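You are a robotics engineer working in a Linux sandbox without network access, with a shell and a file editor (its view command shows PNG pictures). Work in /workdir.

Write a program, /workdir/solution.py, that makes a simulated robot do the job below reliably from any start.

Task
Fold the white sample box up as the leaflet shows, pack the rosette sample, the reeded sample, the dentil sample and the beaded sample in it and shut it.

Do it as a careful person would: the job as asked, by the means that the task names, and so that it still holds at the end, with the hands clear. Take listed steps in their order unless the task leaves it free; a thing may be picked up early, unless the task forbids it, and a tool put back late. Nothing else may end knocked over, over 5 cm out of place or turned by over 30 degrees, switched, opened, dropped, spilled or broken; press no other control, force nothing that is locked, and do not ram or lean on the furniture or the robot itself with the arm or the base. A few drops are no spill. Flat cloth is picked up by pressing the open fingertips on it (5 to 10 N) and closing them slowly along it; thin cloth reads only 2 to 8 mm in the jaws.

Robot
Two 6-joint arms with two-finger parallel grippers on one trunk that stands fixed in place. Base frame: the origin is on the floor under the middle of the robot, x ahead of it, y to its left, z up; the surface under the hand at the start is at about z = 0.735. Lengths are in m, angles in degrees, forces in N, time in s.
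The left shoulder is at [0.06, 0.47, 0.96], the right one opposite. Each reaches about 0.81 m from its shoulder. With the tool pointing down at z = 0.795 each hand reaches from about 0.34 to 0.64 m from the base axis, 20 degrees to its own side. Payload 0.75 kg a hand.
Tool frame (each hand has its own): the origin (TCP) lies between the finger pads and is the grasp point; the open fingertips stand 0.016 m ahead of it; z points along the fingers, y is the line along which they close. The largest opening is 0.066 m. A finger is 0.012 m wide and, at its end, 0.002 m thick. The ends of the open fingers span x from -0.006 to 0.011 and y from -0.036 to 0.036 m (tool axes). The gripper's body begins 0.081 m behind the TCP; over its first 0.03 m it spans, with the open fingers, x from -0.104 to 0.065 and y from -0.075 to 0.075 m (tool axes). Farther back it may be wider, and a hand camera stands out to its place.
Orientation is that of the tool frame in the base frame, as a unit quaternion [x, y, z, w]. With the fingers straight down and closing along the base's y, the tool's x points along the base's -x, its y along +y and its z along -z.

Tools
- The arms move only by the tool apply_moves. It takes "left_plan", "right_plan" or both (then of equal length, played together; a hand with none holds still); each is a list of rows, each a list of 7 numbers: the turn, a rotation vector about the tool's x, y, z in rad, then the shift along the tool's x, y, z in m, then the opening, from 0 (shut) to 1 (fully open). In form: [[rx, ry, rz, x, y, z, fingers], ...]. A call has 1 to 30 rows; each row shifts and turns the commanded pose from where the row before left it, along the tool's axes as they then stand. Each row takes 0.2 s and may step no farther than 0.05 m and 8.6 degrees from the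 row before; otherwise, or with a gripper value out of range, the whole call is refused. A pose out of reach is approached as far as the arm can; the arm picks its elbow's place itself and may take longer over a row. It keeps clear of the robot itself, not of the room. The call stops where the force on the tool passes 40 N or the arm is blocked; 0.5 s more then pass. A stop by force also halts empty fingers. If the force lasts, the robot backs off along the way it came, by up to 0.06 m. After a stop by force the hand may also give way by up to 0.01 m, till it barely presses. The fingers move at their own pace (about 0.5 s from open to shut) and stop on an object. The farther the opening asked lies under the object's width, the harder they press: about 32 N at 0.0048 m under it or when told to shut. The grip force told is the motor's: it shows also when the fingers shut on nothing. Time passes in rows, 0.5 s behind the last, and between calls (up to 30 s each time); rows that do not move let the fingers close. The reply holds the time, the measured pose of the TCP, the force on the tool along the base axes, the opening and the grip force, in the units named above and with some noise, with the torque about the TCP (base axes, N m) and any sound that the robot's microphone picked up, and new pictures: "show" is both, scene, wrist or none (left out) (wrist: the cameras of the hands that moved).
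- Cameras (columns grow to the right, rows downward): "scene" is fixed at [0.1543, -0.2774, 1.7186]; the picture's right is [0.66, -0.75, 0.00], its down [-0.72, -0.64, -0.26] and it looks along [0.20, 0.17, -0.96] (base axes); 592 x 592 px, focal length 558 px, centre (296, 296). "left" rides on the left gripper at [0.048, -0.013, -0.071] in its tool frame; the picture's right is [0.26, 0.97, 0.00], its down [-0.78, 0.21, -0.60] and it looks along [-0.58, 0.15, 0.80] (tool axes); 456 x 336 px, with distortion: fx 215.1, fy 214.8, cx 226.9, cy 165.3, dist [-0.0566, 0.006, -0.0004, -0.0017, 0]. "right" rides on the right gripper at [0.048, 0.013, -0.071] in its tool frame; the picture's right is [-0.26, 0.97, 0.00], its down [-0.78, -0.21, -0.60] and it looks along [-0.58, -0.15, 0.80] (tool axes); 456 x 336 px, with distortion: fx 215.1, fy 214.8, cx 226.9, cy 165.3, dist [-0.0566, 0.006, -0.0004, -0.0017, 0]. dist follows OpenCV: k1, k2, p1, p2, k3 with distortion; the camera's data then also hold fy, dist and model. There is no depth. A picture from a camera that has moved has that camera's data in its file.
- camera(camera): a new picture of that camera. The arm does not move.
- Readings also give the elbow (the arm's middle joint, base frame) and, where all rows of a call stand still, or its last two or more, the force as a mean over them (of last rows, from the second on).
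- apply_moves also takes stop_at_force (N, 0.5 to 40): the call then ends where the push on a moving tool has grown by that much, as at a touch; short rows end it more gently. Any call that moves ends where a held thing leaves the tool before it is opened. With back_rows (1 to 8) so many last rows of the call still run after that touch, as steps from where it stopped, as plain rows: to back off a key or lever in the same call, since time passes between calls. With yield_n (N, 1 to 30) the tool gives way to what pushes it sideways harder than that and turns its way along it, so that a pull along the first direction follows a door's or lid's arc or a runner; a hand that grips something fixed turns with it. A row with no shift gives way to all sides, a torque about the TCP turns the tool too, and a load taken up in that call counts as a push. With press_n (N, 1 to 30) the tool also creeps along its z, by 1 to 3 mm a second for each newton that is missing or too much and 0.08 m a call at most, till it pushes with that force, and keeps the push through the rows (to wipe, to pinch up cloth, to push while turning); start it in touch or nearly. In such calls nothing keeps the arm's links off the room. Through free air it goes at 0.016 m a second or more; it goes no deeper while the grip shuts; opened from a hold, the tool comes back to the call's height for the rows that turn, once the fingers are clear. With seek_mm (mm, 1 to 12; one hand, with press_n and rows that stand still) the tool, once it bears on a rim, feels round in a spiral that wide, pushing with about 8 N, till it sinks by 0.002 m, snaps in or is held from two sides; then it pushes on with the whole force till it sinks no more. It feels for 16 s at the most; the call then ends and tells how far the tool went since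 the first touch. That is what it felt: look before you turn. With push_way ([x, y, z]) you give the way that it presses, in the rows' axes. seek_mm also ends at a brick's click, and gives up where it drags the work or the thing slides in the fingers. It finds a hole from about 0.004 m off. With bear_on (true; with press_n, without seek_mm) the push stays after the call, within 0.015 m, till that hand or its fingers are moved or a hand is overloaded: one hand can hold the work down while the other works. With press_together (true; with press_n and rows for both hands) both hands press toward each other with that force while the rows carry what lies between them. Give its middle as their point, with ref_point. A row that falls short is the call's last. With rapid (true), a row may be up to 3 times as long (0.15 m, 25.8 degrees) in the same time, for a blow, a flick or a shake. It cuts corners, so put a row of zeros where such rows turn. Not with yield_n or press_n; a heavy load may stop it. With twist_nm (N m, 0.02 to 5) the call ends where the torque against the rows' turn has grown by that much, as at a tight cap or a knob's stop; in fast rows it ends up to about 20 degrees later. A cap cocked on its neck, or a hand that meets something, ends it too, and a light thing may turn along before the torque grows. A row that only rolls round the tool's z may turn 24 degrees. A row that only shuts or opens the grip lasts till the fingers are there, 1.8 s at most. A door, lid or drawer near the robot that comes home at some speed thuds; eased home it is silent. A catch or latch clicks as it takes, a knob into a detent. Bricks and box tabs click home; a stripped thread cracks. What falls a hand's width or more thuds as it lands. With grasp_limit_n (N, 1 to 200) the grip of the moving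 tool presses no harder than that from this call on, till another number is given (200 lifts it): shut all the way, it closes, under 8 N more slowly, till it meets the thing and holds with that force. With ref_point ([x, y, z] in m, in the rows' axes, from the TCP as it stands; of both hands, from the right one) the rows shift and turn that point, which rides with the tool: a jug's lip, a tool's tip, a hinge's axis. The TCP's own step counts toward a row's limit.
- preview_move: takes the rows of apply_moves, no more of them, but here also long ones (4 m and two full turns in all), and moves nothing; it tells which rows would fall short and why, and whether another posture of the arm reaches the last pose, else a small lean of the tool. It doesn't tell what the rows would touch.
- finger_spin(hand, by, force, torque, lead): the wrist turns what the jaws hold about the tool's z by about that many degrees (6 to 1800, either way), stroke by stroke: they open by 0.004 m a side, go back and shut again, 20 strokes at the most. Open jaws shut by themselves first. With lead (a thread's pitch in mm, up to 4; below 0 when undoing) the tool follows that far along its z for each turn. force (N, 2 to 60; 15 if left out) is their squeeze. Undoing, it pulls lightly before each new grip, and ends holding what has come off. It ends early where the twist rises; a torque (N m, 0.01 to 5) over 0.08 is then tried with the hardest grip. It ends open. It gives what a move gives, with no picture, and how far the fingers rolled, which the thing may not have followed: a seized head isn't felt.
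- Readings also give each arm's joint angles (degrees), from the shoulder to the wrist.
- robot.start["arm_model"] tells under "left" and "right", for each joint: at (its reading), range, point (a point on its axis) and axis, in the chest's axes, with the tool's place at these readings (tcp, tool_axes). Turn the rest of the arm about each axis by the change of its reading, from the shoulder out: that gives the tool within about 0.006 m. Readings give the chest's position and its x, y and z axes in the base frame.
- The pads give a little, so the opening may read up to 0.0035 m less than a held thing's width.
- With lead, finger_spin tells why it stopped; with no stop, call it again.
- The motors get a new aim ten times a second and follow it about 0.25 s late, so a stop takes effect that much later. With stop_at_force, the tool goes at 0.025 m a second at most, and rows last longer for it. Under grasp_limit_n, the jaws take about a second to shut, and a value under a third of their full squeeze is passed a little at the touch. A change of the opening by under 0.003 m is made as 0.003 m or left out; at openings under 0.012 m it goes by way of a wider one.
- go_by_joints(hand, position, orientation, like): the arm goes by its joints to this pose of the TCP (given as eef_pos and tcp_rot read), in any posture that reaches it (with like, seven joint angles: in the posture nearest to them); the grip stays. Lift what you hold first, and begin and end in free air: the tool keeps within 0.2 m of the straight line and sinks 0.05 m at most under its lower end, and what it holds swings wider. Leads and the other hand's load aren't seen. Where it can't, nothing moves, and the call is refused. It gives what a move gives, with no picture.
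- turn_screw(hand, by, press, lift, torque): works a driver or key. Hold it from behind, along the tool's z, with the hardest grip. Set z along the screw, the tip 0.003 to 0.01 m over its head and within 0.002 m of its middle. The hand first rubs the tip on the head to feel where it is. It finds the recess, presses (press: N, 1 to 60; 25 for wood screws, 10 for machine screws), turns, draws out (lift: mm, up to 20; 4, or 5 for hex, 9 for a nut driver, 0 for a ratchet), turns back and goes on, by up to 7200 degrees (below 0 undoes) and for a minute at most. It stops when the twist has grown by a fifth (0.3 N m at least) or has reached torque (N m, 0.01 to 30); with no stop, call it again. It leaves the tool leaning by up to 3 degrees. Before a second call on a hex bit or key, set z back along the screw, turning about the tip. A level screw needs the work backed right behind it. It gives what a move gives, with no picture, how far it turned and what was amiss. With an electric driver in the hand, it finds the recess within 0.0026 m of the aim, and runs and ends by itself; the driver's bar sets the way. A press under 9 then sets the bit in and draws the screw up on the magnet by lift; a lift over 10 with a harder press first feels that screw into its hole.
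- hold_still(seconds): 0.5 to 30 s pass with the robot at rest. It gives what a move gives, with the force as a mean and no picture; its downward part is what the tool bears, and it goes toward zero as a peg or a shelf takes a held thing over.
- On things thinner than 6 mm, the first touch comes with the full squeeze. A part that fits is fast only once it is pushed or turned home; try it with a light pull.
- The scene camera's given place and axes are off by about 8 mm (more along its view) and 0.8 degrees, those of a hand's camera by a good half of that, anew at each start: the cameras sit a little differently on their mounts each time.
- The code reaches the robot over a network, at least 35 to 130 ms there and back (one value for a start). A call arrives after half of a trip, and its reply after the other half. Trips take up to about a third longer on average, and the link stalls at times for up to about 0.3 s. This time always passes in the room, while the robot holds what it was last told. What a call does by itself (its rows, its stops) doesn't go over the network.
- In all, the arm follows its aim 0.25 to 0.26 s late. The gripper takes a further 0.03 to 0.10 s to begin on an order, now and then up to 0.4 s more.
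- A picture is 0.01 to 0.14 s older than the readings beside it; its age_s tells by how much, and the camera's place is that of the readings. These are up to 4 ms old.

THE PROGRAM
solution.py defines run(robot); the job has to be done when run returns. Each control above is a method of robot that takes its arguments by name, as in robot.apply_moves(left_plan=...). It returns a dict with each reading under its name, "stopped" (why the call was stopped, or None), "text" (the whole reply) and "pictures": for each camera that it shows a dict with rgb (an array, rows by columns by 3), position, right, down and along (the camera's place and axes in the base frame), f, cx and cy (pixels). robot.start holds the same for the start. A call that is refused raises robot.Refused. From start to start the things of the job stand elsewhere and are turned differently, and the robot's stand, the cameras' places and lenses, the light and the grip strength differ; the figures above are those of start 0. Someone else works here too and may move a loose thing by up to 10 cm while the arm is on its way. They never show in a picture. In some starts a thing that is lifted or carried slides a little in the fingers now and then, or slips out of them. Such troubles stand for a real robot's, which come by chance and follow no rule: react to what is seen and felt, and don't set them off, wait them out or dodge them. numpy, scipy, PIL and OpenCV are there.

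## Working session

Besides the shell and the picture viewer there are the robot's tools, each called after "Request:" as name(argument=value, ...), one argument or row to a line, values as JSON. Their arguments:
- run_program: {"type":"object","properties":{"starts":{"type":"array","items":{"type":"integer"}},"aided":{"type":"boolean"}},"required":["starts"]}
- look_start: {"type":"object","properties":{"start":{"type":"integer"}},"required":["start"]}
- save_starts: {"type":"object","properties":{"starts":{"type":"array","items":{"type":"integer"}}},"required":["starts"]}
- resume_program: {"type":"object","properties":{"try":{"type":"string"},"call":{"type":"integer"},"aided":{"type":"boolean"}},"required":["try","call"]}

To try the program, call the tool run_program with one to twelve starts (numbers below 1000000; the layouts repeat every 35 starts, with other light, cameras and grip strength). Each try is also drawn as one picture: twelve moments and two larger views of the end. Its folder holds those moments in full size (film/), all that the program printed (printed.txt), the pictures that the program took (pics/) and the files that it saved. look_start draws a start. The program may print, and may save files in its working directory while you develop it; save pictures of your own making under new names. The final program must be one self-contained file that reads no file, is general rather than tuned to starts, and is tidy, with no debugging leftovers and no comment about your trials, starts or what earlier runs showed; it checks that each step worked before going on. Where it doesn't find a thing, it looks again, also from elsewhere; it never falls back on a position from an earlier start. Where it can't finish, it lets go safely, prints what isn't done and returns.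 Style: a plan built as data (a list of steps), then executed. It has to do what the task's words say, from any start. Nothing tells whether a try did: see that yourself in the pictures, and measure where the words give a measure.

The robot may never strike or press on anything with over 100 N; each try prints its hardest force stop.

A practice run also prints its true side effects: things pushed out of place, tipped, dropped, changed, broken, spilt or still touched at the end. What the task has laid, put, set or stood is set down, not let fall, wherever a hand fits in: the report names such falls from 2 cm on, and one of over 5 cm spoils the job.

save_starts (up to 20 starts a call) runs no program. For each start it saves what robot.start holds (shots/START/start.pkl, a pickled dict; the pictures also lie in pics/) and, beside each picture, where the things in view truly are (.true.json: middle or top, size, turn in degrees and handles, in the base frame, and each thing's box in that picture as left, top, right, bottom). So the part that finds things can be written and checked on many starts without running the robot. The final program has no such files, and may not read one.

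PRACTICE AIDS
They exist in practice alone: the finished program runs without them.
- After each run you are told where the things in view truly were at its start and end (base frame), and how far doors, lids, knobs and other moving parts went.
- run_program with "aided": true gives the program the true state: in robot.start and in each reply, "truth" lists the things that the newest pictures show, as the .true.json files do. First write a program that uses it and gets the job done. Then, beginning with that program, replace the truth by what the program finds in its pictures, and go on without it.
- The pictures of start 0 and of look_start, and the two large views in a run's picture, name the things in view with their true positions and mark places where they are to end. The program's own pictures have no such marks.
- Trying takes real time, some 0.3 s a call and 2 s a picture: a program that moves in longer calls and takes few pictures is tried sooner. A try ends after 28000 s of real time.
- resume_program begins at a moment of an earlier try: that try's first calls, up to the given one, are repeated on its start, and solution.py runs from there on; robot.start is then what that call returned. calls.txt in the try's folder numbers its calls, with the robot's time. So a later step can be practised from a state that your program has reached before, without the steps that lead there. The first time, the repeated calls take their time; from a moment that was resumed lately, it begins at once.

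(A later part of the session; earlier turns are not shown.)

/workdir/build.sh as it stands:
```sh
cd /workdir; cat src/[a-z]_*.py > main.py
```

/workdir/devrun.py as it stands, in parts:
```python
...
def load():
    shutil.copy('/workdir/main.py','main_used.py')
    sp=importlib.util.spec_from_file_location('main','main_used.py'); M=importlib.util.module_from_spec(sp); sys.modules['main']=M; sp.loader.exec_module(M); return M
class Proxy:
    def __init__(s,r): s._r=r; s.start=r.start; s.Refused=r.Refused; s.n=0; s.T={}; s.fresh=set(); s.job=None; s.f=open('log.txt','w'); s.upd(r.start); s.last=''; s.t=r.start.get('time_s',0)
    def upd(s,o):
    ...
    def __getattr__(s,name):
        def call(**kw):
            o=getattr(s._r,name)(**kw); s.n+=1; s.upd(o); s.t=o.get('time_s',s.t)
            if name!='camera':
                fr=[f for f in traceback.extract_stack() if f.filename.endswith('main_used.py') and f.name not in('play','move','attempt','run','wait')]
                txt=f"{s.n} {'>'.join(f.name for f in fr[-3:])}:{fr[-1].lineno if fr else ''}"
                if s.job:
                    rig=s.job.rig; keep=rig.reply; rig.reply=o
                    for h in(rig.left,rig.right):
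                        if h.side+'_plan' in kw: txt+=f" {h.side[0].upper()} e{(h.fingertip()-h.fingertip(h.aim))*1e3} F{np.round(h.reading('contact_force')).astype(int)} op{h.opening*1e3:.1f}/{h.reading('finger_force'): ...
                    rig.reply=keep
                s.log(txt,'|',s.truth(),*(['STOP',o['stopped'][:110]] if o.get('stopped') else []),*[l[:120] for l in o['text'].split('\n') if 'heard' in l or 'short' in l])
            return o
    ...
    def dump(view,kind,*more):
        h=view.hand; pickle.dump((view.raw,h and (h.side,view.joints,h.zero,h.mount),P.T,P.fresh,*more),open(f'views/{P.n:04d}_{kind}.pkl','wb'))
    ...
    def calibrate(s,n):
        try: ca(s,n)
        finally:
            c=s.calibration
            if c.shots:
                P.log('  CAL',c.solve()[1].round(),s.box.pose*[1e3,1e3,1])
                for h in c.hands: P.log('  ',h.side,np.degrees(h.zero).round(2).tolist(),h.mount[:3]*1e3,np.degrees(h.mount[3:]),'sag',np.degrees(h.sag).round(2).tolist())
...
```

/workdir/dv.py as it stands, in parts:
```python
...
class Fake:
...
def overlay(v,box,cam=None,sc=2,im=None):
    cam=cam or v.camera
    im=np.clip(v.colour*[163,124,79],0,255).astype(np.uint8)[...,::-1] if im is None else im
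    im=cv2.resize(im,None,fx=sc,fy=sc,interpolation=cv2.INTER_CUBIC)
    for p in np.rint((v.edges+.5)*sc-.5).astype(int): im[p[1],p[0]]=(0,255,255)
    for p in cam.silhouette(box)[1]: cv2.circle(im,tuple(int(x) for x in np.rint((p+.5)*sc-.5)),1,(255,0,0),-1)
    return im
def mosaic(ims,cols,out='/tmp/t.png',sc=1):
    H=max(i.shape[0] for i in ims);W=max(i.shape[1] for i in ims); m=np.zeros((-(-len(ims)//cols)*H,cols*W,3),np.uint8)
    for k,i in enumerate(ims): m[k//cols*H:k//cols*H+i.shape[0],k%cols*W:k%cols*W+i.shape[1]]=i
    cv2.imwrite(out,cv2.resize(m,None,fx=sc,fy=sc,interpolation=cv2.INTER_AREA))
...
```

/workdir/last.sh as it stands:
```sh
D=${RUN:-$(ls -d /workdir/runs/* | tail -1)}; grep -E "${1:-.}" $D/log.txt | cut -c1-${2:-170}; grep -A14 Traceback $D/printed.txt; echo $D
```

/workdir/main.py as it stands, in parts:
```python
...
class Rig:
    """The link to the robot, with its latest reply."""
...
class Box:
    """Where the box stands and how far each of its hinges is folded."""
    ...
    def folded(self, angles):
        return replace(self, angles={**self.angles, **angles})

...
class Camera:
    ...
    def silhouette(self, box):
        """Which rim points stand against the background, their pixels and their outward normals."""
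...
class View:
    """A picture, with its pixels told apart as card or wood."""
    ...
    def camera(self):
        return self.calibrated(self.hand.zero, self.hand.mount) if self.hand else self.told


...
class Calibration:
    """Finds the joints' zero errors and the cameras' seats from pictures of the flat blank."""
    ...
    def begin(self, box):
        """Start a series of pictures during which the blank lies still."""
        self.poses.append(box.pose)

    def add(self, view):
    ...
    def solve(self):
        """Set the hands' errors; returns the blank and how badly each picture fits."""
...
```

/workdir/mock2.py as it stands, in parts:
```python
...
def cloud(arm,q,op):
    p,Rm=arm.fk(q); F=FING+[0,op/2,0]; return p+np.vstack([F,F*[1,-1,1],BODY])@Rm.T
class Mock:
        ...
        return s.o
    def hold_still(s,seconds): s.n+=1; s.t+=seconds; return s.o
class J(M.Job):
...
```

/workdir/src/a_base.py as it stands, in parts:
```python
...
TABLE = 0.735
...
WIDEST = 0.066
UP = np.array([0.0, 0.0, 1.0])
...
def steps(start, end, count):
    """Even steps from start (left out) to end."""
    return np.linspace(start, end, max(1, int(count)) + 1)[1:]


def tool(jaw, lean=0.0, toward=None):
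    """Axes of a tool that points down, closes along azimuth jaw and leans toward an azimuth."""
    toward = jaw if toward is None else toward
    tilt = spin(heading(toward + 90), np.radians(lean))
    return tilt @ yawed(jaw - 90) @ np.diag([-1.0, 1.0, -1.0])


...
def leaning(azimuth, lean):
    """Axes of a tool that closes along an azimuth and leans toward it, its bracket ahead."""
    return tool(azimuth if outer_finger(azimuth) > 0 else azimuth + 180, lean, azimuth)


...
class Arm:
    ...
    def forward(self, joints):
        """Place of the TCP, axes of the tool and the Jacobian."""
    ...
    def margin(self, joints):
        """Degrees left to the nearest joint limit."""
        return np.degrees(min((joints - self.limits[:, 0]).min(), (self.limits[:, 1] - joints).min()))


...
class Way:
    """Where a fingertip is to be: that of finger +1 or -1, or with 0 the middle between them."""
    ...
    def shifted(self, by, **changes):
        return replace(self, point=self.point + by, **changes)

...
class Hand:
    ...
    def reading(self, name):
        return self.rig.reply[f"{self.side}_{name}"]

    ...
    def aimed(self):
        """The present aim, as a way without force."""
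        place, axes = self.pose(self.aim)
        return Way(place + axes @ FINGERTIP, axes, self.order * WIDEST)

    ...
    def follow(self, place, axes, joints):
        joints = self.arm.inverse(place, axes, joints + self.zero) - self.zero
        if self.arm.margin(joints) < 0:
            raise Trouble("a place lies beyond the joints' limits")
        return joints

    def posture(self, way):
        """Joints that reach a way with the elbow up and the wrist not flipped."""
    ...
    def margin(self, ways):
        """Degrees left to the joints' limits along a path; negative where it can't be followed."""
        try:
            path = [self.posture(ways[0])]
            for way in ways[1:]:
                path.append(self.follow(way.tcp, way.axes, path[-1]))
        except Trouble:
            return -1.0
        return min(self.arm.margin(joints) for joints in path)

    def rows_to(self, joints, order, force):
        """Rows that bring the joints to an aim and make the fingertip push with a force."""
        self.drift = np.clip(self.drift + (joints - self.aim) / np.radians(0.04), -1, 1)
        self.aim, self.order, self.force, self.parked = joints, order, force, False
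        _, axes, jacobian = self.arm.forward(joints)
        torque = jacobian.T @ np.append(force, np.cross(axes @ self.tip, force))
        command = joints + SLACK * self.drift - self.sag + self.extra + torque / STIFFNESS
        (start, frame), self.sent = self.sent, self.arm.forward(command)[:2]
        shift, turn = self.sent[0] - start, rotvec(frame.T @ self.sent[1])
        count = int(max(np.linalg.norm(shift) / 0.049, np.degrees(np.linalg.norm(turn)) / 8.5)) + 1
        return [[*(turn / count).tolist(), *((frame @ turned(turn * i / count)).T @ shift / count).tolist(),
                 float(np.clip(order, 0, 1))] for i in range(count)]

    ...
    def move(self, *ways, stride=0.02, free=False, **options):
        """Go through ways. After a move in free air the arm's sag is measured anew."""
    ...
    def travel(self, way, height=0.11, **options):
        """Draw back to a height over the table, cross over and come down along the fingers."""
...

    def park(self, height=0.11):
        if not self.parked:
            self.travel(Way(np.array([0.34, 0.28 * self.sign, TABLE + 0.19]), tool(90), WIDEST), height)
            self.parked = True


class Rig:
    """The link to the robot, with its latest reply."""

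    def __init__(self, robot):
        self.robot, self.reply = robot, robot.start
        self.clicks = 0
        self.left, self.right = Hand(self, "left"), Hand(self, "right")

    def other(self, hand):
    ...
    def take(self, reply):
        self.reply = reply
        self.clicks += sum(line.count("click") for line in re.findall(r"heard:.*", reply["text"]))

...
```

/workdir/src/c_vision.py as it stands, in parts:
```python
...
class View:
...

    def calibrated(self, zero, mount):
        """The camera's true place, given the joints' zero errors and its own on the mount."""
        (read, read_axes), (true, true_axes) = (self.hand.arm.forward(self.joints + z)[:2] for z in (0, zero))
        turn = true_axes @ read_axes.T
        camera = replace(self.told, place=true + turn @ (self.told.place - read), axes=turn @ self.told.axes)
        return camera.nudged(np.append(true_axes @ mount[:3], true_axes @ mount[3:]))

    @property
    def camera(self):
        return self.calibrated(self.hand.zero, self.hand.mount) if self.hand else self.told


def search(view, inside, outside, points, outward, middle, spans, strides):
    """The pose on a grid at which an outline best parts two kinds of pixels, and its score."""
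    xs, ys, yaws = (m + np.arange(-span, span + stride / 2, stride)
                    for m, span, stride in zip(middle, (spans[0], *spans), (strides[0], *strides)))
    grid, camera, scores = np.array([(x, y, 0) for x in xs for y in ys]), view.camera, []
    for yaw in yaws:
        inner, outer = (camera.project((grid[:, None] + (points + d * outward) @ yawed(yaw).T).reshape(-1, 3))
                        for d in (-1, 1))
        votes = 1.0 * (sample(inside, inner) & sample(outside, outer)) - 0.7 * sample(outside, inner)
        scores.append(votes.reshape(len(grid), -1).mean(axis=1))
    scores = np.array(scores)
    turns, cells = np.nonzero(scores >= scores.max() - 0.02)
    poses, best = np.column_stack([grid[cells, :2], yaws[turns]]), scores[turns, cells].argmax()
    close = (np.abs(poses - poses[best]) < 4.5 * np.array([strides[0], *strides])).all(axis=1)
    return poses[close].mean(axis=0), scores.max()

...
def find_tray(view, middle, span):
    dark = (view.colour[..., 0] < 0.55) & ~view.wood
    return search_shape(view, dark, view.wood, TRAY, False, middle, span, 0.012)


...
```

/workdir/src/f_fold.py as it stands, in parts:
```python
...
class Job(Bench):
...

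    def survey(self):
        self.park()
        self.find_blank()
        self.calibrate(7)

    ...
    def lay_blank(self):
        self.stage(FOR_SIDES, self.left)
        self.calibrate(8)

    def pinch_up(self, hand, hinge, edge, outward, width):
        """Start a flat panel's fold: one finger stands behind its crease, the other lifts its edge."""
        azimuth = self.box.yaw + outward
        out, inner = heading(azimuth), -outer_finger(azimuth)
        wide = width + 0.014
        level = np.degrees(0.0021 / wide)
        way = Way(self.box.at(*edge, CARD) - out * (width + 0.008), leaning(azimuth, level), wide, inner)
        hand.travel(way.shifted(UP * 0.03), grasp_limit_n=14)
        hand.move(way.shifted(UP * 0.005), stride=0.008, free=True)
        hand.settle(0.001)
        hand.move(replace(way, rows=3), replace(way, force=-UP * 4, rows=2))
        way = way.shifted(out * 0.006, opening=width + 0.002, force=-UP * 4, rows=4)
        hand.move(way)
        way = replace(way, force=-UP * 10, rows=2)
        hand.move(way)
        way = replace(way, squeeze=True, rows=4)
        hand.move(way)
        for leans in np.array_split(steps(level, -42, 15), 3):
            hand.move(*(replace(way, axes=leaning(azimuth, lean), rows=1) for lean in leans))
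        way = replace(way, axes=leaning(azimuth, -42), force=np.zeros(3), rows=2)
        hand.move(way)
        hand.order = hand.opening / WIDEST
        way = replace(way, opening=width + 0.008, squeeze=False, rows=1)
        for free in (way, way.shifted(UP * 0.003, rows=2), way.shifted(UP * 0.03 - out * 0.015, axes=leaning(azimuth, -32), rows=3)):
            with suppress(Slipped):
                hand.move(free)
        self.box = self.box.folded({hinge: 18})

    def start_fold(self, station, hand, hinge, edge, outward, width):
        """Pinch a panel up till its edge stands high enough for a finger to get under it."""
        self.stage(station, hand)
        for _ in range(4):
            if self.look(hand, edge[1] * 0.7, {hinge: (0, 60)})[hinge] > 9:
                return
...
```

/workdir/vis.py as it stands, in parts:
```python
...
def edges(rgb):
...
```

View /tmp/t.png

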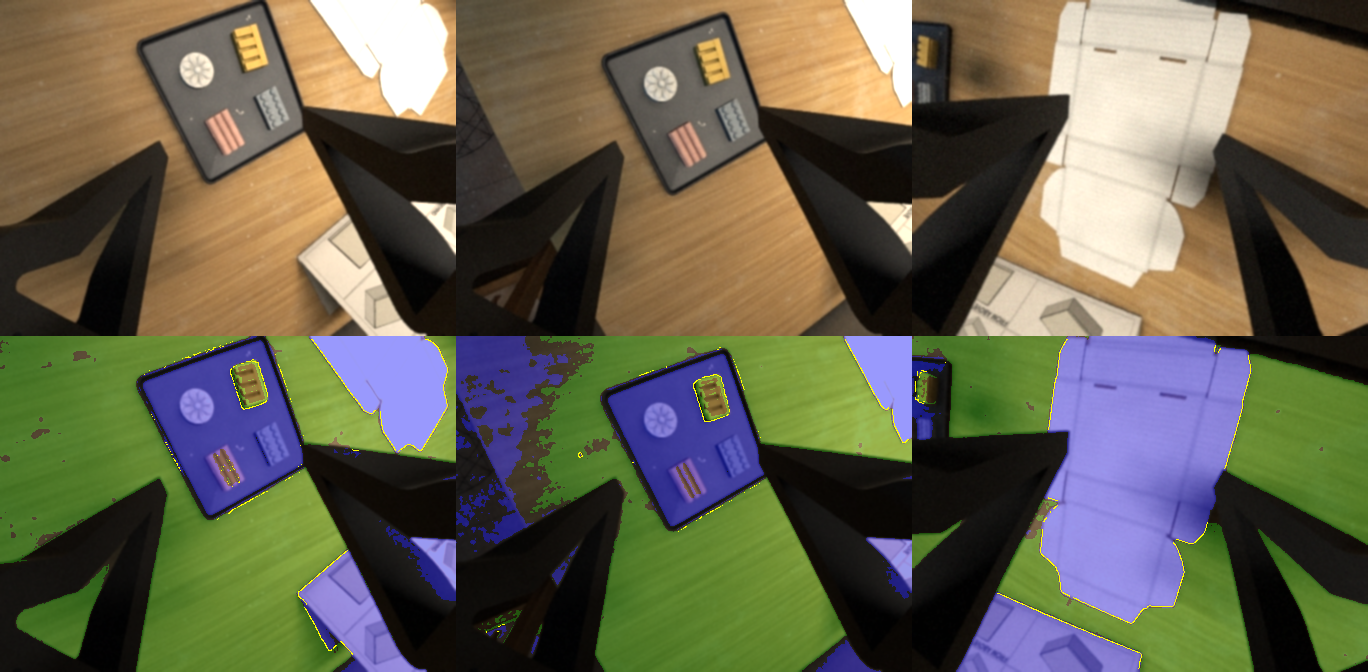

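```bash
cd /workdir; cat > ed.py <<'EOF'
def sub(f,a,b,n=1):
    f='/workdir/src/'+f if '/' not in f else f
    s=open(f).read(); assert s.count(a)>=1,('missing',f,a[:60]); assert n==0 or s.count(a)==n,('many',s.count(a),a[:60]); open(f,'w').write(s.replace(a,b))
def cut(f,a,z,b):
    "replace from a up to (not including) z"
    f='/workdir/src/'+f if '/' not in f else f
    s=open(f).read(); i=s.index(a); j=s.index(z,i+1); open(f,'w').write(s[:i]+b+s[j:])
EOF
python3 - <<'EOF'
from ed import *
sub('a_base.py','''        if self.arm.margin(joints) < 0:
''','''        if self.arm.margin(joints) < -20:
''')
sub('a_base.py','''        self.drift = np.clip(self.drift + (joints''','''        joints = np.clip(joints, *(self.arm.limits + [0.02, -0.02]).T)
        self.drift = np.clip(self.drift + (joints''')
sub('a_base.py',"            return -1.0\n","            return -20.0\n")
cut('a_base.py','    def park(self','class Rig','''    @property
    def rest(self):
        return Way(np.array([0.33, 0.3 * self.sign, TABLE + 0.19]), tool(90), WIDEST)

    def park(self, height=0.11):
        if not self.parked:
            self.travel(self.rest, height)
            self.parked = True

    def start(self):
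        """Go to rest by the joints, from when on the commanded pose is known exactly."""
        joints = self.posture(self.rest)
        place, axes, _ = self.arm.forward(joints)
        self.rig.take(self.rig.robot.go_by_joints(
            hand=self.side, position=place.tolist(), orientation=Rotation.from_matrix(axes).as_quat().tolist(),
            like=np.insert(np.degrees(joints), 2, 0).tolist()))
        self.drift, self.aim, self.sent, self.parked = np.sign(joints - self.aim), joints, (place, axes), True


''')
sub('f_fold.py','''    def survey(self):
        self.park()
''','''    def survey(self):
        self.left.start()
        self.right.start()
''')
sub('f_fold.py',"self.calibrate(7)","self.calibrate(6)")
sub('f_fold.py',"self.calibrate(8)","self.calibrate(6)")
cut('f_fold.py','        for leans in np.array_split','        self.box = self.box.folded({hinge: 18})','''        with suppress(Slipped):
            hand.move(*(replace(way, axes=leaning(azimuth, lean), rows=1) for lean in steps(level, -42, 18)))
            hand.order = hand.opening / WIDEST
            hand.move(replace(way, axes=leaning(azimuth, -42), opening=hand.opening + 0.004,
                              force=np.zeros(3), squeeze=False, rows=2))
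        hand.order = hand.opening / WIDEST
        free = hand.aimed()
        hand.move(free.shifted(UP * 0.004, rows=2), free.shifted(UP * 0.04 - out * 0.01, axes=leaning(azimuth, -28), rows=4))
''')
sub('c_vision.py',"dark = (view.colour[..., 0] < 0.55) & ~view.wood","dark = (view.colour[..., 0] < 0.85) & ~view.wood")
sub('./devrun.py',"                    rig.reply=keep\n                s.log","""                    pickle.dump((s.n,[f.name for f in fr],[dict(side=h.side,moved=h.side+'_plan' in kw,aim=h.aim,drift=h.drift,sent=h.sent,q=h.joints(),force=h.force,F=h.reading('contact_force'),zero=h.zero,tip=h.tip) for h in(rig.left,rig.right)]),s.jf); s.jf.flush()
                    rig.reply=keep
                s.log""")
sub('./devrun.py',"s.f=open('log.txt','w');","s.f=open('log.txt','w'); s.jf=open('joints.pkl','wb');")
sub('./mock2.py',"    def hold_still(","""    def go_by_joints(s,hand,like,position,**k):
        s.q[hand]=np.radians(np.delete(like,2)); s.o=dict(s.o); s.o[hand+'_joint angles']=like; s.o[hand+'_eef_pos']=position; s.cloud[hand]=cloud(s.arm[hand],s.q[hand],.066); return s.o
    def hold_still(""")
EOF
sh build.sh; python3 mock2.py 3 2>&1 | grep -vE "body-box|slab" | cut -c1-150
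```

```text
  find the blank and calibrate the arms ['left'] {'leaflet': -3} ['survey:1065', 'travel:317']
  draw the tray aside ['right'] {'leaflet': -25} ['look_for_tray:1012', 'view_of:840', 'travel:317']
  draw the tray aside ['right'] {'leaflet': -25} ['look_for_tray:1012', 'view_of:840', 'travel:317']
  draw the tray aside ['right'] {'leaflet': -25} ['drag:943', 'press:329', 'travel:317']
  lay the blank between the arms ['left'] {'leaflet': -8} ['look:907', 'view_of:840', 'travel:317']
  lay the blank between the arms ['left'] {'leaflet': -8} ['park:826', 'park:351', 'travel:317']
  start the left side ['left'] {'limit': 3} ['start_side:1114', 'start_fold:1110', 'pinch_up:1095']
  start the left side ['left'] {'limit': 0} ['start_side:1114', 'start_fold:1110', 'pinch_up:1097']
  start the left side ['left'] {'limit': 3} ['start_side:1114', 'start_fold:1110', 'pinch_up:1101']
  roll the front wall up and over ['right'] {'hands': 10} ['roll_front:1200']
  fold the right wing ['left'] {'limit': 4} ['roll_panel:1145', 'grip:988', 'travel:317']
  pack the rosette sample ['right'] {'leaflet': -32} ['pack:1315', 'look_for_sample:1305', 'travel:317']
  pack the rosette sample ['right'] {'leaflet': -32} ['pack:1318', 'grip:988', 'travel:317']
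  put the tray back ['right'] {'leaflet': -26} ['look_for_tray:1012', 'view_of:840', 'travel:317']
3 calls 486 pics 87 t 1089
```

Request:
run_program(
  starts=[3,6,8],
  aided=true,
)

```text
start 3: the program ran to its end; ended at 976 s after 448 calls; force stops 2, the hardest at 44 N; side effects: sample tray was pushed out of place; picture: runs/037_start3/film.png
truly, at the start (base frame, m): white sample box middle [0.451, 0.098, 0.736], turned -20.0 degrees; rosette sample middle [0.545, -0.28, 0.748], turned 115.0 degrees; white sample box inside top [0.451, 0.099, 0.738], turned -20.0 degrees; reeded sample middle [0.507, -0.199, 0.748], turned 119.0 degrees; dentil sample middle [0.469, -0.316, 0.748], turned 110.0 degrees; beaded sample middle [0.431, -0.234, 0.748], turned 118.0 degrees; white sample box left front ear middle [0.309, 0.047, 0.736], turned to -0.0 degrees (shut 90.0, open 0.0); white sample box front wall middle [0.417, 0.009, 0.736], turned to -0.0 degrees (shut 90.0, open 0.0); white sample box left side middle [0.343, 0.138, 0.736], turned to 0.0 degrees (shut 90.0, open 0.0); white sample box wall top middle [0.408, -0.017, 0.736], turned to -0.0 degrees (shut 90.0, open 0.0); white sample box inner wall middle [0.399, -0.041, 0.736], turned to 0.0 degrees (shut 90.0, open 0.0); white sample box left back ear middle [0.376, 0.227, 0.736], turned to 0.0 degrees (shut 90.0, open 0.0); white sample box back wall middle [0.484, 0.187, 0.736], turned to -0.0 degrees (shut 90.0, open 0.0); white sample box right front ear middle [0.524, -0.034, 0.736], turned to -0.0 degrees (shut 90.0, open 0.0); white sample box right side middle [0.559, 0.058, 0.736], turned to 0.0 degrees (shut 90.0, open 0.0); sample tray middle [0.488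, -0.257, 0.741], turned 115.0 degrees
truly, at the end (base frame, m): white sample box middle [0.348, -0.003, 0.737], turned 4.0 degrees; rosette sample middle [0.456, -0.516, 0.748], turned 115.0 degrees; white sample box inside top [0.348, -0.001, 0.738], turned 4.0 degrees; reeded sample middle [0.418, -0.434, 0.748], turned 119.0 degrees; dentil sample middle [0.38, -0.551, 0.748], turned 110.0 degrees; beaded sample middle [0.342, -0.47, 0.748], turned 118.0 degrees; white sample box lid flap middle [0.331, 0.268, 0.737], turned to 0.0 degrees (shut 90.0, open 0.0); white sample box lid middle [0.336, 0.182, 0.736], turned to 0.0 degrees (shut 90.0, open 0.0); white sample box left lid wing middle [0.232, 0.179, 0.737], turned to 0.2 degrees (shut 90.0, open 0.0); white sample box right lid wing middle [0.441, 0.191, 0.737], turned to 0.3 degrees (shut 90.0, open 0.0); white sample box wall top middle [0.353, -0.091, 0.781], turned to 77.2 degrees (shut 90.0, open 0.0); white sample box inner wall middle [0.352, -0.066, 0.79], turned to 21.1 degrees (shut 90.0, open 0.0); white sample box front wall middle [0.353, -0.084, 0.758], turned to 65.0 degrees (shut 90.0, open 0.0); sample tray middle [0.399, -0.493, 0.741], turned 115.0 degrees; white sample box left front ear middle [0.287, -0.071, 0.763], turned to 98.1 degrees (shut 90.0, open 0.0); white sample box back wall middle [0.342, 0.092, 0.736], turned to -0.0 degrees (shut 90.0, open 0.0)
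truly, parts that move: white sample box left front ear turns from 90 (shut) to 0 (open) degrees: -0 at the start, -24.9 to 171.3 on the way, 98.1 at the end; white sample box front wall turns from 90 (shut) to 0 (open) degrees: -0 at the start, -2.3 to 115.4 on the way, 65 at the end; white sample box left side turns from 90 (shut) to 0 (open) degrees: 0 at the start, 0 to 145.4 on the way, 84.7 at the end; white sample box wall top turns from 90 (shut) to 0 (open) degrees: -0 at the start, -0.4 to 133.8 on the way, 77.2 at the end; white sample box inner wall turns from 90 (shut) to 0 (open) degrees: 0 at the start, 0 to 41.1 on the way, 21.1 at the end; white sample box left back ear turns from 90 (shut) to 0 (open) degrees: 0 at the start, -24.9 to 147.1 on the way, 87.4 at the end; white sample box back wall turns from 90 (shut) to 0 (open) degrees: -0 at the start, -2 to 0.6 on the way, -0 at the end; white sample box right front ear turns from 90 (shut) to 0 (open) degrees: -0 at the start, -28.1 to 171.3 on the way, 98.2 at the end
roll the front wall up and over: the jaws read 16 mm in place of 10
roll the front wall up and over: stopped in row 9 (right hand): the force on the tool passed its limit at 40 N (the readings are from after the stop); the commanded pose is now the measured one
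roll the front wall up and over: stopped in row 5 (right hand): the force on the tool passed its limit at 44 N (the readings are from after the stop); the commanded pose is now the measured one
FAILED 12 roll the front wall up and over

start 6: the program ran to its end; ended at 355 s after 170 calls; force stops 1, the hardest at 40 N; side effects: sample tray was pushed out of place; picture: runs/037_start6/film.png
truly, at the start (base frame, m): white sample box middle [0.287, 0.162, 0.736], turned -77.0 degrees; rosette sample middle [0.429, -0.117, 0.748], turned 168.0 degrees; white sample box inside top [0.289, 0.163, 0.738], turned -77.0 degrees; reeded sample middle [0.341, -0.098, 0.748], turned 172.0 degrees; dentil sample middle [0.411, -0.199, 0.748], turned 163.0 degrees; beaded sample middle [0.324, -0.18, 0.748], turned 171.0 degrees; sample tray middle [0.376, -0.149, 0.741], turned 168.0 degrees; white sample box back wall middle [0.38, 0.183, 0.736], turned to -0.0 degrees (shut 90.0, open 0.0); white sample box right side middle [0.312, 0.05, 0.736], turned to 0.0 degrees (shut 90.0, open 0.0); white sample box right back ear middle [0.405, 0.071, 0.736], turned to 0.0 degrees (shut 90.0, open 0.0); white sample box front wall middle [0.194, 0.141, 0.736], turned to -0.0 degrees (shut 90.0, open 0.0); white sample box lid middle [0.468, 0.203, 0.736], turned to -0.0 degrees (shut 90.0, open 0.0); white sample box left side middle [0.262, 0.275, 0.736], turned to 0.0 degrees (shut 90.0, open 0.0); white sample box right front ear middle [0.217, 0.029, 0.736], turned to -0.0 degrees (shut 90.0, open 0.0); white sample box left back ear middle [0.354, 0.295, 0.736], turned to 0.0 degrees (shut 90.0, open 0.0); white sample box wall top middle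 [0.168, 0.136, 0.736], turned to -0.0 degrees (shut 90.0, open 0.0)
truly, at the end (base frame, m): white sample box middle [0.325, 0.0, 0.736], turned -84.0 degrees; rosette sample middle [0.457, -0.468, 0.748], turned 168.0 degrees; white sample box inside top [0.327, 0.0, 0.738], turned -84.0 degrees; reeded sample middle [0.369, -0.449, 0.748], turned 172.0 degrees; dentil sample middle [0.44, -0.55, 0.748], turned 163.0 degrees; beaded sample middle [0.352, -0.532, 0.748], turned 171.0 degrees; white sample box left side middle [0.314, 0.113, 0.745], turned to 19.8 degrees (shut 90.0, open 0.0); white sample box right side middle [0.336, -0.115, 0.737], turned to 0.4 degrees (shut 90.0, open 0.0); white sample box left back ear middle [0.408, 0.122, 0.745], turned to 0.3 degrees (shut 90.0, open 0.0); white sample box right front ear middle [0.239, -0.124, 0.737], turned to 0.3 degrees (shut 90.0, open 0.0); sample tray middle [0.405, -0.5, 0.741], turned 168.0 degrees; white sample box right back ear middle [0.43, -0.106, 0.737], turned to 0.3 degrees (shut 90.0, open 0.0); white sample box left front ear middle [0.217, 0.103, 0.745], turned to 0.2 degrees (shut 90.0, open 0.0); white sample box left lid wing middle [0.502, 0.122, 0.737], turned to 0.1 degrees (shut 90.0, open 0.0); white sample box right lid wing middle [0.522, -0.087, 0.737], turned to 0.1 degrees (shut 90.0, open 0.0); white sample box back wall middle [0.42, 0.009, 0.736], turned to -0.0 degrees (shut 90.0, open 0.0)
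truly, parts that move: white sample box back wall turns from 90 (shut) to 0 (open) degrees: -0 at the start, -0 to 0.2 on the way, -0 at the end; white sample box right side turns from 90 (shut) to 0 (open) degrees: 0 at the start, 0 to 0.4 on the way, 0.4 at the end; white sample box right back ear turns from 90 (shut) to 0 (open) degrees: 0 at the start, 0 to 0.3 on the way, 0.3 at the end; white sample box front wall turns from 90 (shut) to 0 (open) degrees: -0 at the start, -0 to 0.4 on the way, 0.3 at the end; white sample box lid turns from 90 (shut) to 0 (open) degrees: -0 at the start, -0.2 to -0 on the way, -0 at the end; white sample box left side turns from 90 (shut) to 0 (open) degrees: 0 at the start, 0 to 49.3 on the way, 19.8 at the end; white sample box right front ear turns from 90 (shut) to 0 (open) degrees: -0 at the start, -0 to 0.4 on the way, 0.3 at the end; white sample box left back ear turns from 90 (shut) to 0 (open) degrees: 0 at the start, 0 to 0.3 on the way, 0.3 at the end
start the left side: stopped in row 2 (left hand): the force on the tool passed its limit at 40 N (the readings are from after the stop); the commanded pose is now the measured one
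start the left side: a place is out of reach
start the left side: a place is out of reach
FAILED 3 start the left side

start 8: the program ran to its end; ended at 180 s after 71 calls; force stops 0; side effects: none; picture: runs/037_start8/film.png
truly, at the start (base frame, m): white sample box middle [0.413, 0.265, 0.736], turned -42.0 degrees; rosette sample middle [0.42, -0.067, 0.748], turned -111.0 degrees; white sample box inside top [0.414, 0.266, 0.738], turned -42.0 degrees; reeded sample middle [0.388, -0.151, 0.748], turned -107.0 degrees; dentil sample middle [0.498, -0.097, 0.748], turned -116.0 degrees; beaded sample middle [0.466, -0.181, 0.748], turned -108.0 degrees; sample tray middle [0.443, -0.124, 0.741], turned -111.0 degrees; white sample box inner wall middle [0.314, 0.154, 0.736], turned to 0.0 degrees (shut 90.0, open 0.0); white sample box wall top middle [0.332, 0.174, 0.736], turned to -0.0 degrees (shut 90.0, open 0.0); white sample box front wall middle [0.35, 0.194, 0.736], turned to -0.0 degrees (shut 90.0, open 0.0); white sample box right front ear middle [0.434, 0.116, 0.736], turned to -0.0 degrees (shut 90.0, open 0.0); white sample box left front ear middle [0.262, 0.269, 0.736], turned to -0.0 degrees (shut 90.0, open 0.0); white sample box right side middle [0.499, 0.188, 0.736], turned to 0.0 degrees (shut 90.0, open 0.0); white sample box left side middle [0.327, 0.342, 0.736], turned to 0.0 degrees (shut 90.0, open 0.0)
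truly, at the end (base frame, m): white sample box middle [0.413, 0.265, 0.736], turned -42.0 degrees; rosette sample middle [0.42, -0.067, 0.748], turned -111.0 degrees; white sample box inside top [0.414, 0.266, 0.738], turned -42.0 degrees; reeded sample middle [0.388, -0.151, 0.748], turned -107.0 degrees; dentil sample middle [0.498, -0.097, 0.748], turned -116.0 degrees; white sample box left side middle [0.327, 0.342, 0.736], turned to 0.0 degrees (shut 90.0, open 0.0); white sample box left front ear middle [0.262, 0.269, 0.736], turned to -0.0 degrees (shut 90.0, open 0.0); white sample box front wall middle [0.35, 0.194, 0.736], turned to -0.0 degrees (shut 90.0, open 0.0); white sample box wall top middle [0.332, 0.174, 0.736], turned to -0.0 degrees (shut 90.0, open 0.0); white sample box left back ear middle [0.39, 0.412, 0.736], turned to 0.0 degrees (shut 90.0, open 0.0); white sample box inner wall middle [0.314, 0.154, 0.736], turned to 0.0 degrees (shut 90.0, open 0.0); white sample box back wall middle [0.476, 0.336, 0.736], turned to -0.0 degrees (shut 90.0, open 0.0); white sample box right side middle [0.499, 0.188, 0.736], turned to 0.0 degrees (shut 90.0, open 0.0); sample tray middle [0.443, -0.124, 0.741], turned -111.0 degrees; white sample box right front ear middle [0.434, 0.116, 0.736], turned to -0.0 degrees (shut 90.0, open 0.0); white sample box left lid wing middle [0.46, 0.475, 0.736], turned to 0.0 degrees (shut 90.0, open 0.0)
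truly, parts that move: white sample box inner wall turns from 90 (shut) to 0 (open) degrees: 0 at the start, 0 to 0 on the way, 0 at the end; white sample box wall top turns from 90 (shut) to 0 (open) degrees: -0 at the start, -0 to -0 on the way, -0 at the end; white sample box front wall turns from 90 (shut) to 0 (open) degrees: -0 at the start, -0 to -0 on the way, -0 at the end; white sample box right front ear turns from 90 (shut) to 0 (open) degrees: -0 at the start, -0 to -0 on the way, -0 at the end; white sample box left front ear turns from 90 (shut) to 0 (open) degrees: -0 at the start, -0 to -0 on the way, -0 at the end; white sample box right side turns from 90 (shut) to 0 (open) degrees: 0 at the start, 0 to 0 on the way, 0 at the end; white sample box left side turns from 90 (shut) to 0 (open) degrees: 0 at the start, 0 to 0 on the way, 0 at the end; white sample box left back ear turns from 90 (shut) to 0 (open) degrees: 0 at the start, 0 to 0 on the way, 0 at the end
find the blank and calibrate the arms: the blank is out of the hand's sight
find the blank and calibrate the arms: the blank is out of the hand's sight
find the blank and calibrate the arms: the blank is out of the hand's sight
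FAILED 0 find the blank and calibrate the arms
```

```bash
cd /workdir; ls -la --time-style=full-iso runs/037_start*/main_used.py runs/037_start*/log.txt | cut -c30-; export RUN=runs/037_start3; sh last.sh 'CAL|left \[|right \[|SEE|TRAY|== |STOP' 130 | head -70; RUN=runs/037_start6 sh last.sh | tail -14
```

```text
7 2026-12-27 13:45:30.674426449 +0000 runs/037_start3/log.txt
9 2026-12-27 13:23:27.480118685 +0000 runs/037_start3/main_used.py
9 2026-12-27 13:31:09.658465116 +0000 runs/037_start6/log.txt
9 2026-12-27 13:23:24.110994702 +0000 runs/037_start6/main_used.py
8 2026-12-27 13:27:16.830475572 +0000 runs/037_start8/log.txt
9 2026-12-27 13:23:27.718485861 +0000 runs/037_start8/main_used.py
== 0 find the blank and calibrate the arms call 0 t0 real0
  CAL [10.  5. 16.  3.  5.  8.  4.  5.  3.  8.  8. 10.] [456.9  91.5 -21. ]
   left [0.57, -0.36, -0.1, 0.0, -2.03, -1.52] [-2.4  2.7  6.7] [-0.4  0.5  0.1] sag [-0.01, 1.03, 0.39, 0.13, -0.22, -0.0]
   right [-0.91, 0.45, -0.78, 0.41, 0.99, -0.23] [  2.7   6.4 -10.8] [-0.1  0.1 -0.1] sag [0.06, 1.51, 0.3, 0.08, 0.07, -0.22]
== 1 draw the tray aside call 42 t96 real122
  TRAY 43 [ 485.6 -261.6  -66. ] s0.73 [-2.4 -4.6]
  TRAY 46 [ 488.  -265.2  -67.8] s0.94 [ 0.  -8.2]
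  TRAY 49 [ 489.9 -264.   -65.7] s0.92 [ 1.9 -7. ]
  TRAY 58 [ 401.2 -498.8  -67. ] s0.52 [ 2.2 -5.8]
== 2 lay the blank between the arms call 58 t120 real154
  SEE 62 n332 a0.99 0.456,0.092,-20.9  err[ 5.2 -6.3 -0.9] BAD
  SEE 73 n311 a0.95 0.371,-0.054,-20.2  err[ 3.7 -5.9 -0.2] BAD
  SEE 92 n318 a0.95 0.348,-0.050,-70.3  err[ 4.  -6.4 -0.3] BAD
  SEE 111 n284 a0.97 0.320,-0.016,-89.7  err[ 4.4 -6.7 -0.7] BAD
  CAL [ 8. 14. 16.  7. 15. 16.  4.  5.  2. 11. 12. 12. 17. 12.  5. 14.  2.  5.  9.  7.] [320.9 -12.  -89.7]
   left [0.5, -0.26, 0.09, 0.05, -2.13, -1.52] [-1.8  3.   4.1] [-0.4  0.4  0.1] sag [-0.17, 1.27, 0.35, 0.04, -0.23, -0.28]
   right [-0.78, 0.35, -0.59, 0.45, 0.86, -0.21] [  2.7   5.9 -10.8] [-0.2  0.1 -0.1] sag [0.22, 1.31, 0.11, -0.31, 0.3, 0.54]
== 3 start the left side call 154 t319 real417
  SEE 157 n298 a0.97 0.320,-0.014,-89.5  err[ 4.3 -4.8 -0.5]
  SEE 160 n302 a0.90 0.321,-0.013,-89.6 left side=-5 err[ 5.  -4.3 -0.6 -5.2] BAD
  SEE 174 n286 a0.86 0.320,-0.013,-89.2 left side=18 err[ 5.4 -4.4 -0.2 -0.1] BAD
== 4 start the right side call 174 t356 real467
  SEE 178 n258 a0.91 0.321,-0.011,-89.3  err[ 5.6 -2.3 -0.3] BAD
  SEE 181 n260 a0.85 0.321,-0.011,-89.2 right side=-4 err[ 5.6 -2.5 -0.2 -3.9] BAD
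  SEE 195 n257 a0.84 0.319,-0.008,-89.0 right side=17 err[ 5.4 -2.4 -0.  -0.1] BAD
== 5 fold up the left side call 195 t394 real511
  SEE 199 n253 a0.93 0.319,-0.008,-89.0  err[ 5.3 -2.2 -0. ] BAD
  SEE 205 n252 a0.83 0.320,-0.011,-88.8 left side=16 err[ 5.6 -4.6  0.2 -1.9] BAD
  SEE 219 n315 a0.83 0.320,-0.014,-88.3 left side=82 err[ 6.3 -7.9  0.7 -1.9] BAD
== 6 fold up the right side call 219 t446 real576
  SEE 225 n305 a0.96 0.319,-0.018,-87.9  err[ 6.  -8.7  1.1] BAD
  SEE 234 n250 a0.87 0.319,-0.011,-89.0 right side=16 err[ 5.7 -2.4 -0.  -1.3] BAD
  SEE 246 n303 a0.85 0.319,-0.010,-89.4 right side=87 err[ 5.7 -1.3 -0.4  2.4] BAD
== 7 fold in the right front ear call 246 t505 real655
  SEE 252 n305 a0.97 0.318,-0.017,-88.1  err[ 5.1 -8.1  0.9] BAD
  SEE 269 n217 a0.92 0.349,-0.007,-0.0  err[ 3.5 -2.2 -0. ]
  SEE 276 n261 a0.91 0.349,-0.011,-0.3  err[ 3.8 -4.8 -0.3]
== 8 fold in the left front ear call 287 t595 real774
  SEE 290 n288 a0.92 0.349,-0.011,-0.2  err[ 3.2 -5.4 -0.2] BAD
== 9 fold in the right back ear call 299 t634 real830
  SEE 305 n252 a0.93 0.347,-0.010,-0.7  err[ 4.3 -4.6 -0.7]
  SEE 313 n195 a0.91 0.348,-0.007,-0.5  err[ 3.7 -2.8 -0.5]
== 10 fold in the left back ear call 322 t690 real908
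  SEE 325 n188 a0.94 0.346,-0.006,-0.3  err[ 3.4 -2.3 -0.3]
== 11 start the front wall call 334 t727 real968
  SEE 339 n242 a0.94 0.346,-0.010,-0.4  err[ 4.  -5.5 -0.4] BAD
  SEE 342 n271 a0.99 0.345,-0.010,-0.3 inner wall=-1 err[ 3.2 -4.7 -0.3 -1. ]
  SEE 357 n264 a0.99 0.345,-0.014,-0.4 inner wall=14 err[ 4.1 -5.  -0.4 -0.9]
== 12 roll the front wall up and over call 357 t768 real1025
  SEE 361 n212 a0.88 0.345,-0.012,-0.4  err[ 3.6 -2.9 -0.4]
  SEE 369 n212 a0.98 0.345,-0.014,-0.3  err[ 3.4 -4.4 -0.3]
  SEE 393 n132 a0.49 0.344,-0.011,-0.1  err[ 3.2 -2.9 -0.1] BAD
  SEE 399 n83 a0.41 0.357,-0.022,0.4  err[ 16.1 -13.1   0.4] BAD
412 roll_front:1194 R e[ 4.2  2.7 26.7] F[-5 -8 16] op42.3/0 | lfe=146 ls=88 wt=76 iw=14 rfe=146 rs=88 @=0.343,-0.009,1 STOP stopp
  SEE 420 n160 a0.68 0.346,-0.010,0.8  err[ 3.1 -3.  -0.2]
  SEE 428 n81 a0.63 0.347,-0.018,0.4  err[  3.  -10.7  -0.6] BAD
443 roll_front:1200 R e[14.2  4.6 32.6] F[ 3  2 -3] op32.2/10 | lfe=106 wt=76 iw=33 rfe=106 @=0.348,-0.005,3 STOP stopped in row 5
runs/037_start3
159 start_side>start_fold>pinch_up:1089 L e[-0.4 -0.9 -0.7] F[ 4 -6  8] op51.5/5 | @=0.323,0.006,-85
160 start_side>start_fold>pinch_up:1091 L e[-0.5 -0.9 -0.8] F[ 0  0 13] op51.5/6 | 
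161 start_side>start_fold>pinch_up:1093 L e[-1.   0.1 -0.8] F[ 5 -6 15] op49.7/12 | ls=5 @=0.323,0.006,-84
162 start_side>start_fold>pinch_up:1095 L e[-1.1  2.1 -1.7] F[-10  21  23] op43.1/13 | ls=49
163 start_side>start_fold>pinch_up:1097 L e[-1.1  5.7  1.9] F[  7 -16   3] op51.7/0 | ls=20 STOP stopped in row 2 (left hand): the force on the tool passed its limit at 4
164 recover>let_go:1005 L e[ 1.7 -0.9  3.9] F[0 1 2] op62.9/0 | @=0.324,0.001,-84
165 recover>let_go:1006 L e[ 3.4 -3.9  7.5] F[-13  26   5] op63.8/0 | @=0.325,0.000,-84
166 recover>let_go:1005 L e[ 3.5 -4.3  7.6] F[-13  25   3] op63.8/0 | 
167 recover>let_go:1006 L e[ 3.6 -2.8  8. ] F[-15  28   4] op63.8/0 | 
168 recover>let_go:1005 L e[ 3.6 -3.   8.1] F[-13  27   3] op63.8/0 | 
169 recover>let_go:1006 L e[-0.4  0.  -0.9] F[-7 16 -2] op63.8/0 | 
170 recover>park>travel:317 L e[1.2 0.5 7.1] F[12 -8  1] op63.8/0 | 
FAILED
runs/037_start6
```

```bash
cd /workdir; cat >> dv.py <<'EOF'
def jlog(run):
    f=open(run+'/joints.pkl','rb'); L=[]
    while True:
        try: L.append(pickle.load(f))
        except EOFError: return L
def calviews(run):
    "views taken while calibrating, as lists per series"
    k=int(run.split('start')[1]); rig=M.Rig(Fake(pickle.load(open(f'/workdir/shots/{k%35}/start.pkl','rb')))); out=[]; last=-99
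    for n,fr,hs in jlog(run):
        if fr[-2:]==['calibrate','picture']:
            for h,d in zip((rig.left,rig.right),hs):
                fs=glob.glob(f'{run}/pics/*{n+1}_{h.side}.png'); fs=[f for f in fs if int(f.split('/')[-1].split('_')[0])==n+1]
                if fs:
                    p=json.load(open(fs[0][:-3]+'json')); p['rgb']=cv2.imread(fs[0])[...,::-1]; h.joints=lambda d=d:d['q']; v=M.View(p,h); v.raw=p; v.d=d
                    if n-last>12: out.append([])
                    out[-1].append(v); last=n
    return rig,out
EOF
cat > t3.py <<'EOF'
from dv import *
run=sys.argv[1]; rig,S=calviews(run); cal=M.Calibration([rig.left,rig.right]); print([len(s) for s in S])
ims=[]
for s,p in zip(S,eval(sys.argv[2])):
    cal.begin(M.Box(*p))
    for v in s:
        ok=cal.add(v)
        if ok: cal.solve()
b,chi=cal.solve()
for (v,fit,w,_),c,r in zip(cal.shots,chi,cal.result.fun[24:].reshape(-1,6)):
    e=np.linalg.solve(w,r); ch,px,nn=fit.camera.silhouette(fit.box); d,j=M.cKDTree(v.edges).query(px); k=d<1.5; m=((v.edges[j]-px)*nn).sum(1)[k]
    print(v.hand.side[0],fit.matched,round(c),(e[:3]*1e3).round(1),np.degrees(e[3:]).round(2),'h%.2f'%(fit.camera.place[2]-.735),'out %.2f sd %.2f'%(m.mean(),m.std()),'age',v.raw['age_s'],'white',np.median(v.raw['rgb'][v.card],axis=0))
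    ims.append(overlay(v,fit.box,fit.camera,2))
mosaic([ims[i] for i in(0,3,7,9)],2,sc=.8)
print(cal.poses)
for h in cal.hands: print(np.degrees(h.zero).round(2),(h.mount[:3]*1e3).round(1),np.degrees(h.mount[3:]).round(2))
EOF
python3 t3.py runs/037_start3 "[(.451,.098,-20),(.316,-.009,-89)]"
```

```text
[1]
r 291 0 [ 0.  0. -0.] [-0.    0.01 -0.  ] h0.18 out -0.00 sd 0.29 age 0.024 white [254. 228. 193.]Traceback (most recent call last):
  File "/workdir/t3.py", line 14, in <module>
    mosaic([ims[i] for i in(0,3,7,9)],2,sc=.8)
            ~~~^^^
IndexError: list index out of range
```

View /tmp/t.png

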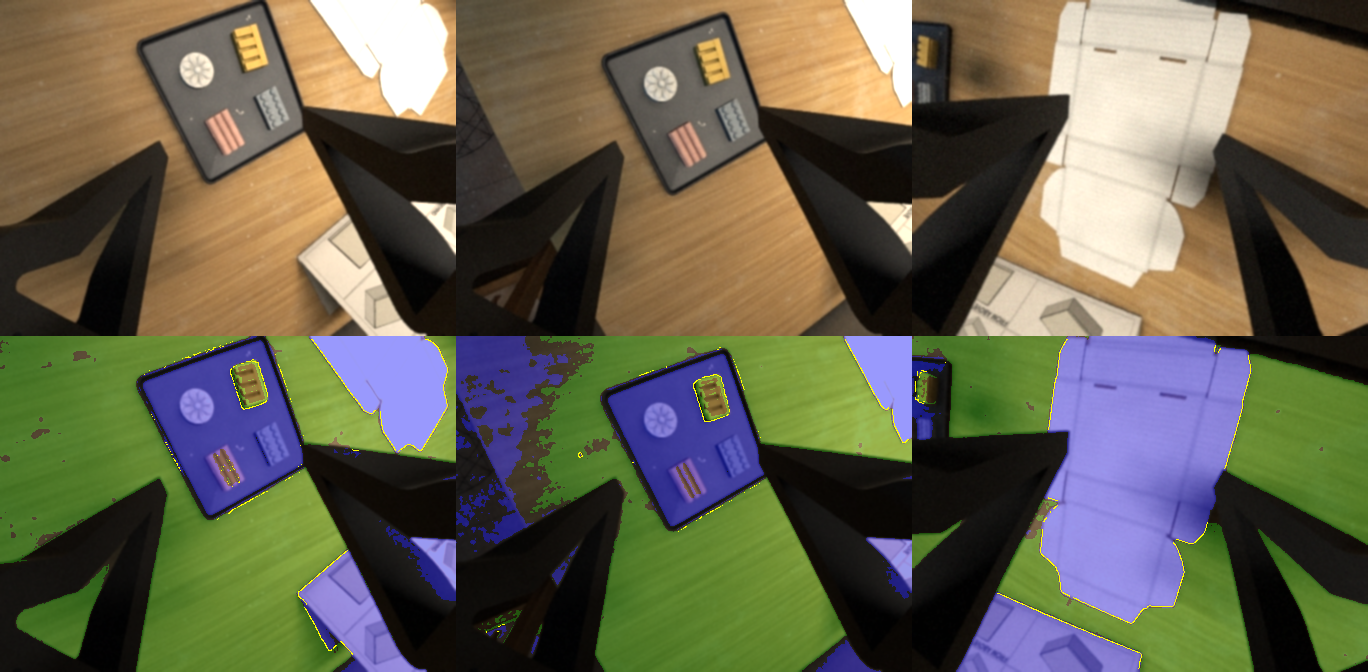

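```bash
cd /workdir; ls runs/037_start3/pics | grep png | tr '\n' ' '; echo; head -8 runs/037_start3/calls.txt; python3 -c "
from dv import *
print([(n,fr[-2:]) for n,fr,h in jlog('runs/037_start3')][:8])"
```

```text
000_left.png 000_right.png 000_scene.png 003_scene.png 007_left.png 010_left.png 014_left.png 018_left.png 023_left.png 027_left.png 033_right.png 037_right.png 041_right.png 045_right.png 049_right.png 053_right.png 056_scene.png 059_right.png 063_right.png 074_right.png 079_left.png 093_left.png 116_left.png 138_left.png 142_left.png 146_left.png 149_left.png 153_left.png 156_left.png 160_left.png 164_right.png 168_right.png 171_right.png 176_right.png 180_right.png 185_right.png 190_left.png 194_left.png 209_left.png 214_right.png 217_right.png 232_right.png 236_right.png 243_left.png 258_left.png 265_left.png 274_right.png 288_right.png 294_left.png 312_left.png 320_right.png 335_right.png 351_right.png 359_left.png 372_left.png 387_right.png 391_right.png 406_right.png 410_left.png 419_right.png 444_left.png 451_right.png 473_left.png 481_right.png 
1 2.6 s go_by_joints
2 4.0 s go_by_joints
3 4.1 s camera
4 8.5 s apply_moves
5 9.6 s hold_still
6 9.8 s camera
7 12.3 s apply_moves
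8 13.4 s hold_still
[(1, ['survey', 'start']), (2, ['survey', 'start']), (4, ['picture', 'travel']), (5, ['calibrate', 'picture']), (7, ['picture', 'travel']), (8, ['calibrate', 'picture']), (10, ['picture', 'travel']), (11, ['calibrate', 'picture'])]
```

```bash
cd /workdir; python3 - <<'EOF'
from ed import *
cut('./dv.py',"    for n,fr,hs in jlog(run):","    return rig,out","""    files=[f for f in sorted(glob.glob(run+'/pics/*.png')) if 'scene' not in f and '/000_' not in f]
    for f,(n,fr,hs) in zip(files,[x for x in jlog(run) if x[1][-1]=='picture']):
        if fr[-2]=='calibrate':
            i=int('right' in f); h=(rig.left,rig.right)[i]; d=hs[i]
            p=json.load(open(f[:-3]+'json')); p['rgb']=cv2.imread(f)[...,::-1]; h.joints=lambda d=d:d['q']; v=M.View(p,h); v.raw=p; v.d=d
            if n-last>12: out.append([])
            out[-1].append(v); last=n
""")
EOF
python3 t3.py runs/037_start3 "[(.451,.098,-20),(.316,-.009,-89)]"
```

```text
[12, 12]
l 226 8 [0.2 0.3 1. ] [-0.27  0.25 -0.12] h0.22 out -0.02 sd 0.30 age 0.026 white [212. 188. 158.]
l 374 14 [-2.2 -0.9 -2.6] [ 0.09 -0.48 -0.07] h0.32 out -0.00 sd 0.23 age 0.041 white [237. 212. 180.]
l 364 16 [ 1.7 -1.4  1.7] [ 0.44  0.11 -0.25] h0.25 out -0.01 sd 0.17 age 0.041 white [226. 204. 174.]
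l 416 7 [0.6 3.3 0.3] [-0.4   0.06  0.05] h0.39 out -0.08 sd 0.40 age 0.02 white [234. 212. 184.]
l 427 15 [ 0.7 -0.  -2.2] [-0.19 -0.23  0.08] h0.28 out -0.02 sd 0.24 age 0.05 white [234. 210. 177.]
l 358 16 [-0.5  3.5  1. ] [-0.53  0.03  0.05] h0.33 out -0.05 sd 0.31 age 0.031 white [220. 198. 170.]
r 340 4 [-0.9  0.4 -0.4] [-0.1  -0.16  0.06] h0.19 out -0.06 sd 0.40 age 0.039 white [254. 236. 201.]
r 231 5 [ 1.8 -1.3 -0.4] [ 0.27  0.35 -0.06] h0.25 out -0.04 sd 0.47 age 0.048 white [228. 201. 171.]
r 290 2 [-0.2  0.1 -0.8] [ 0.06  0.12 -0.06] h0.18 out -0.01 sd 0.30 age 0.024 white [254. 228. 193.]
r 375 11 [-0.9  1.6  2.9] [-0.35 -0.06 -0.02] h0.28 out -0.06 sd 0.26 age 0.018 white [232. 203. 169.]
r 246 12 [-0.8  2.8  2.1] [-0.37 -0.41  0.51] h0.23 out -0.01 sd 0.30 age 0.04 white [252. 223. 190.]
r 251 12 [-0.3 -0.5 -1.5] [ 0.09 -0.31 -0.17] h0.18 out 0.05 sd 0.44 age 0.032 white [253. 223. 190.]
l 165 17 [2.2 1.6 1.7] [-0.16  0.44 -0.21] h0.23 out -0.03 sd 0.21 age 0.041 white [184. 166. 146.]
l 209 12 [-1.2  4.  -4.7] [-0.72 -0.18  0.04] h0.30 out -0.02 sd 0.14 age 0.038 white [232. 211. 184.]
l 299 5 [2.1 1.7 0.3] [-0.13  0.19 -0.22] h0.26 out -0.02 sd 0.21 age 0.048 white [226. 201. 170.]
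l 207 14 [ 1.5 -1.5  0. ] [0.25 0.41 0.32] h0.20 out -0.03 sd 0.19 age 0.043 white [203. 183. 161.]
r 254 2 [ 0.6 -0.5  0.1] [-0.01  0.1   0.17] h0.24 out -0.01 sd 0.28 age 0.046 white [211. 186. 161.]
r 258 5 [-0.9 -0.9 -0. ] [ 0.06  0.01 -0.01] h0.21 out -0.02 sd 0.20 age 0.048 white [221. 192. 165.]
r 326 9 [ 1.   0.1 -3.6] [ 0.35 -0.05 -0.05] h0.24 out -0.02 sd 0.25 age 0.041 white [230. 202. 171.]
r 232 7 [-4.6 -2.   1.3] [ 0.22 -0.64 -0.18] h0.39 out -0.02 sd 0.20 age 0.024 white [231. 204. 176.]
[array([  0.456,   0.093, -20.903]), array([  0.321,  -0.012, -89.688])]
[ 0.5  -0.26  0.09  0.05 -2.13 -1.52] [-1.8  3.   4.1] [-0.36  0.42  0.07]
[-0.78  0.35 -0.59  0.45  0.86 -0.21] [  2.7   5.9 -10.8] [-0.21  0.11 -0.08]
```

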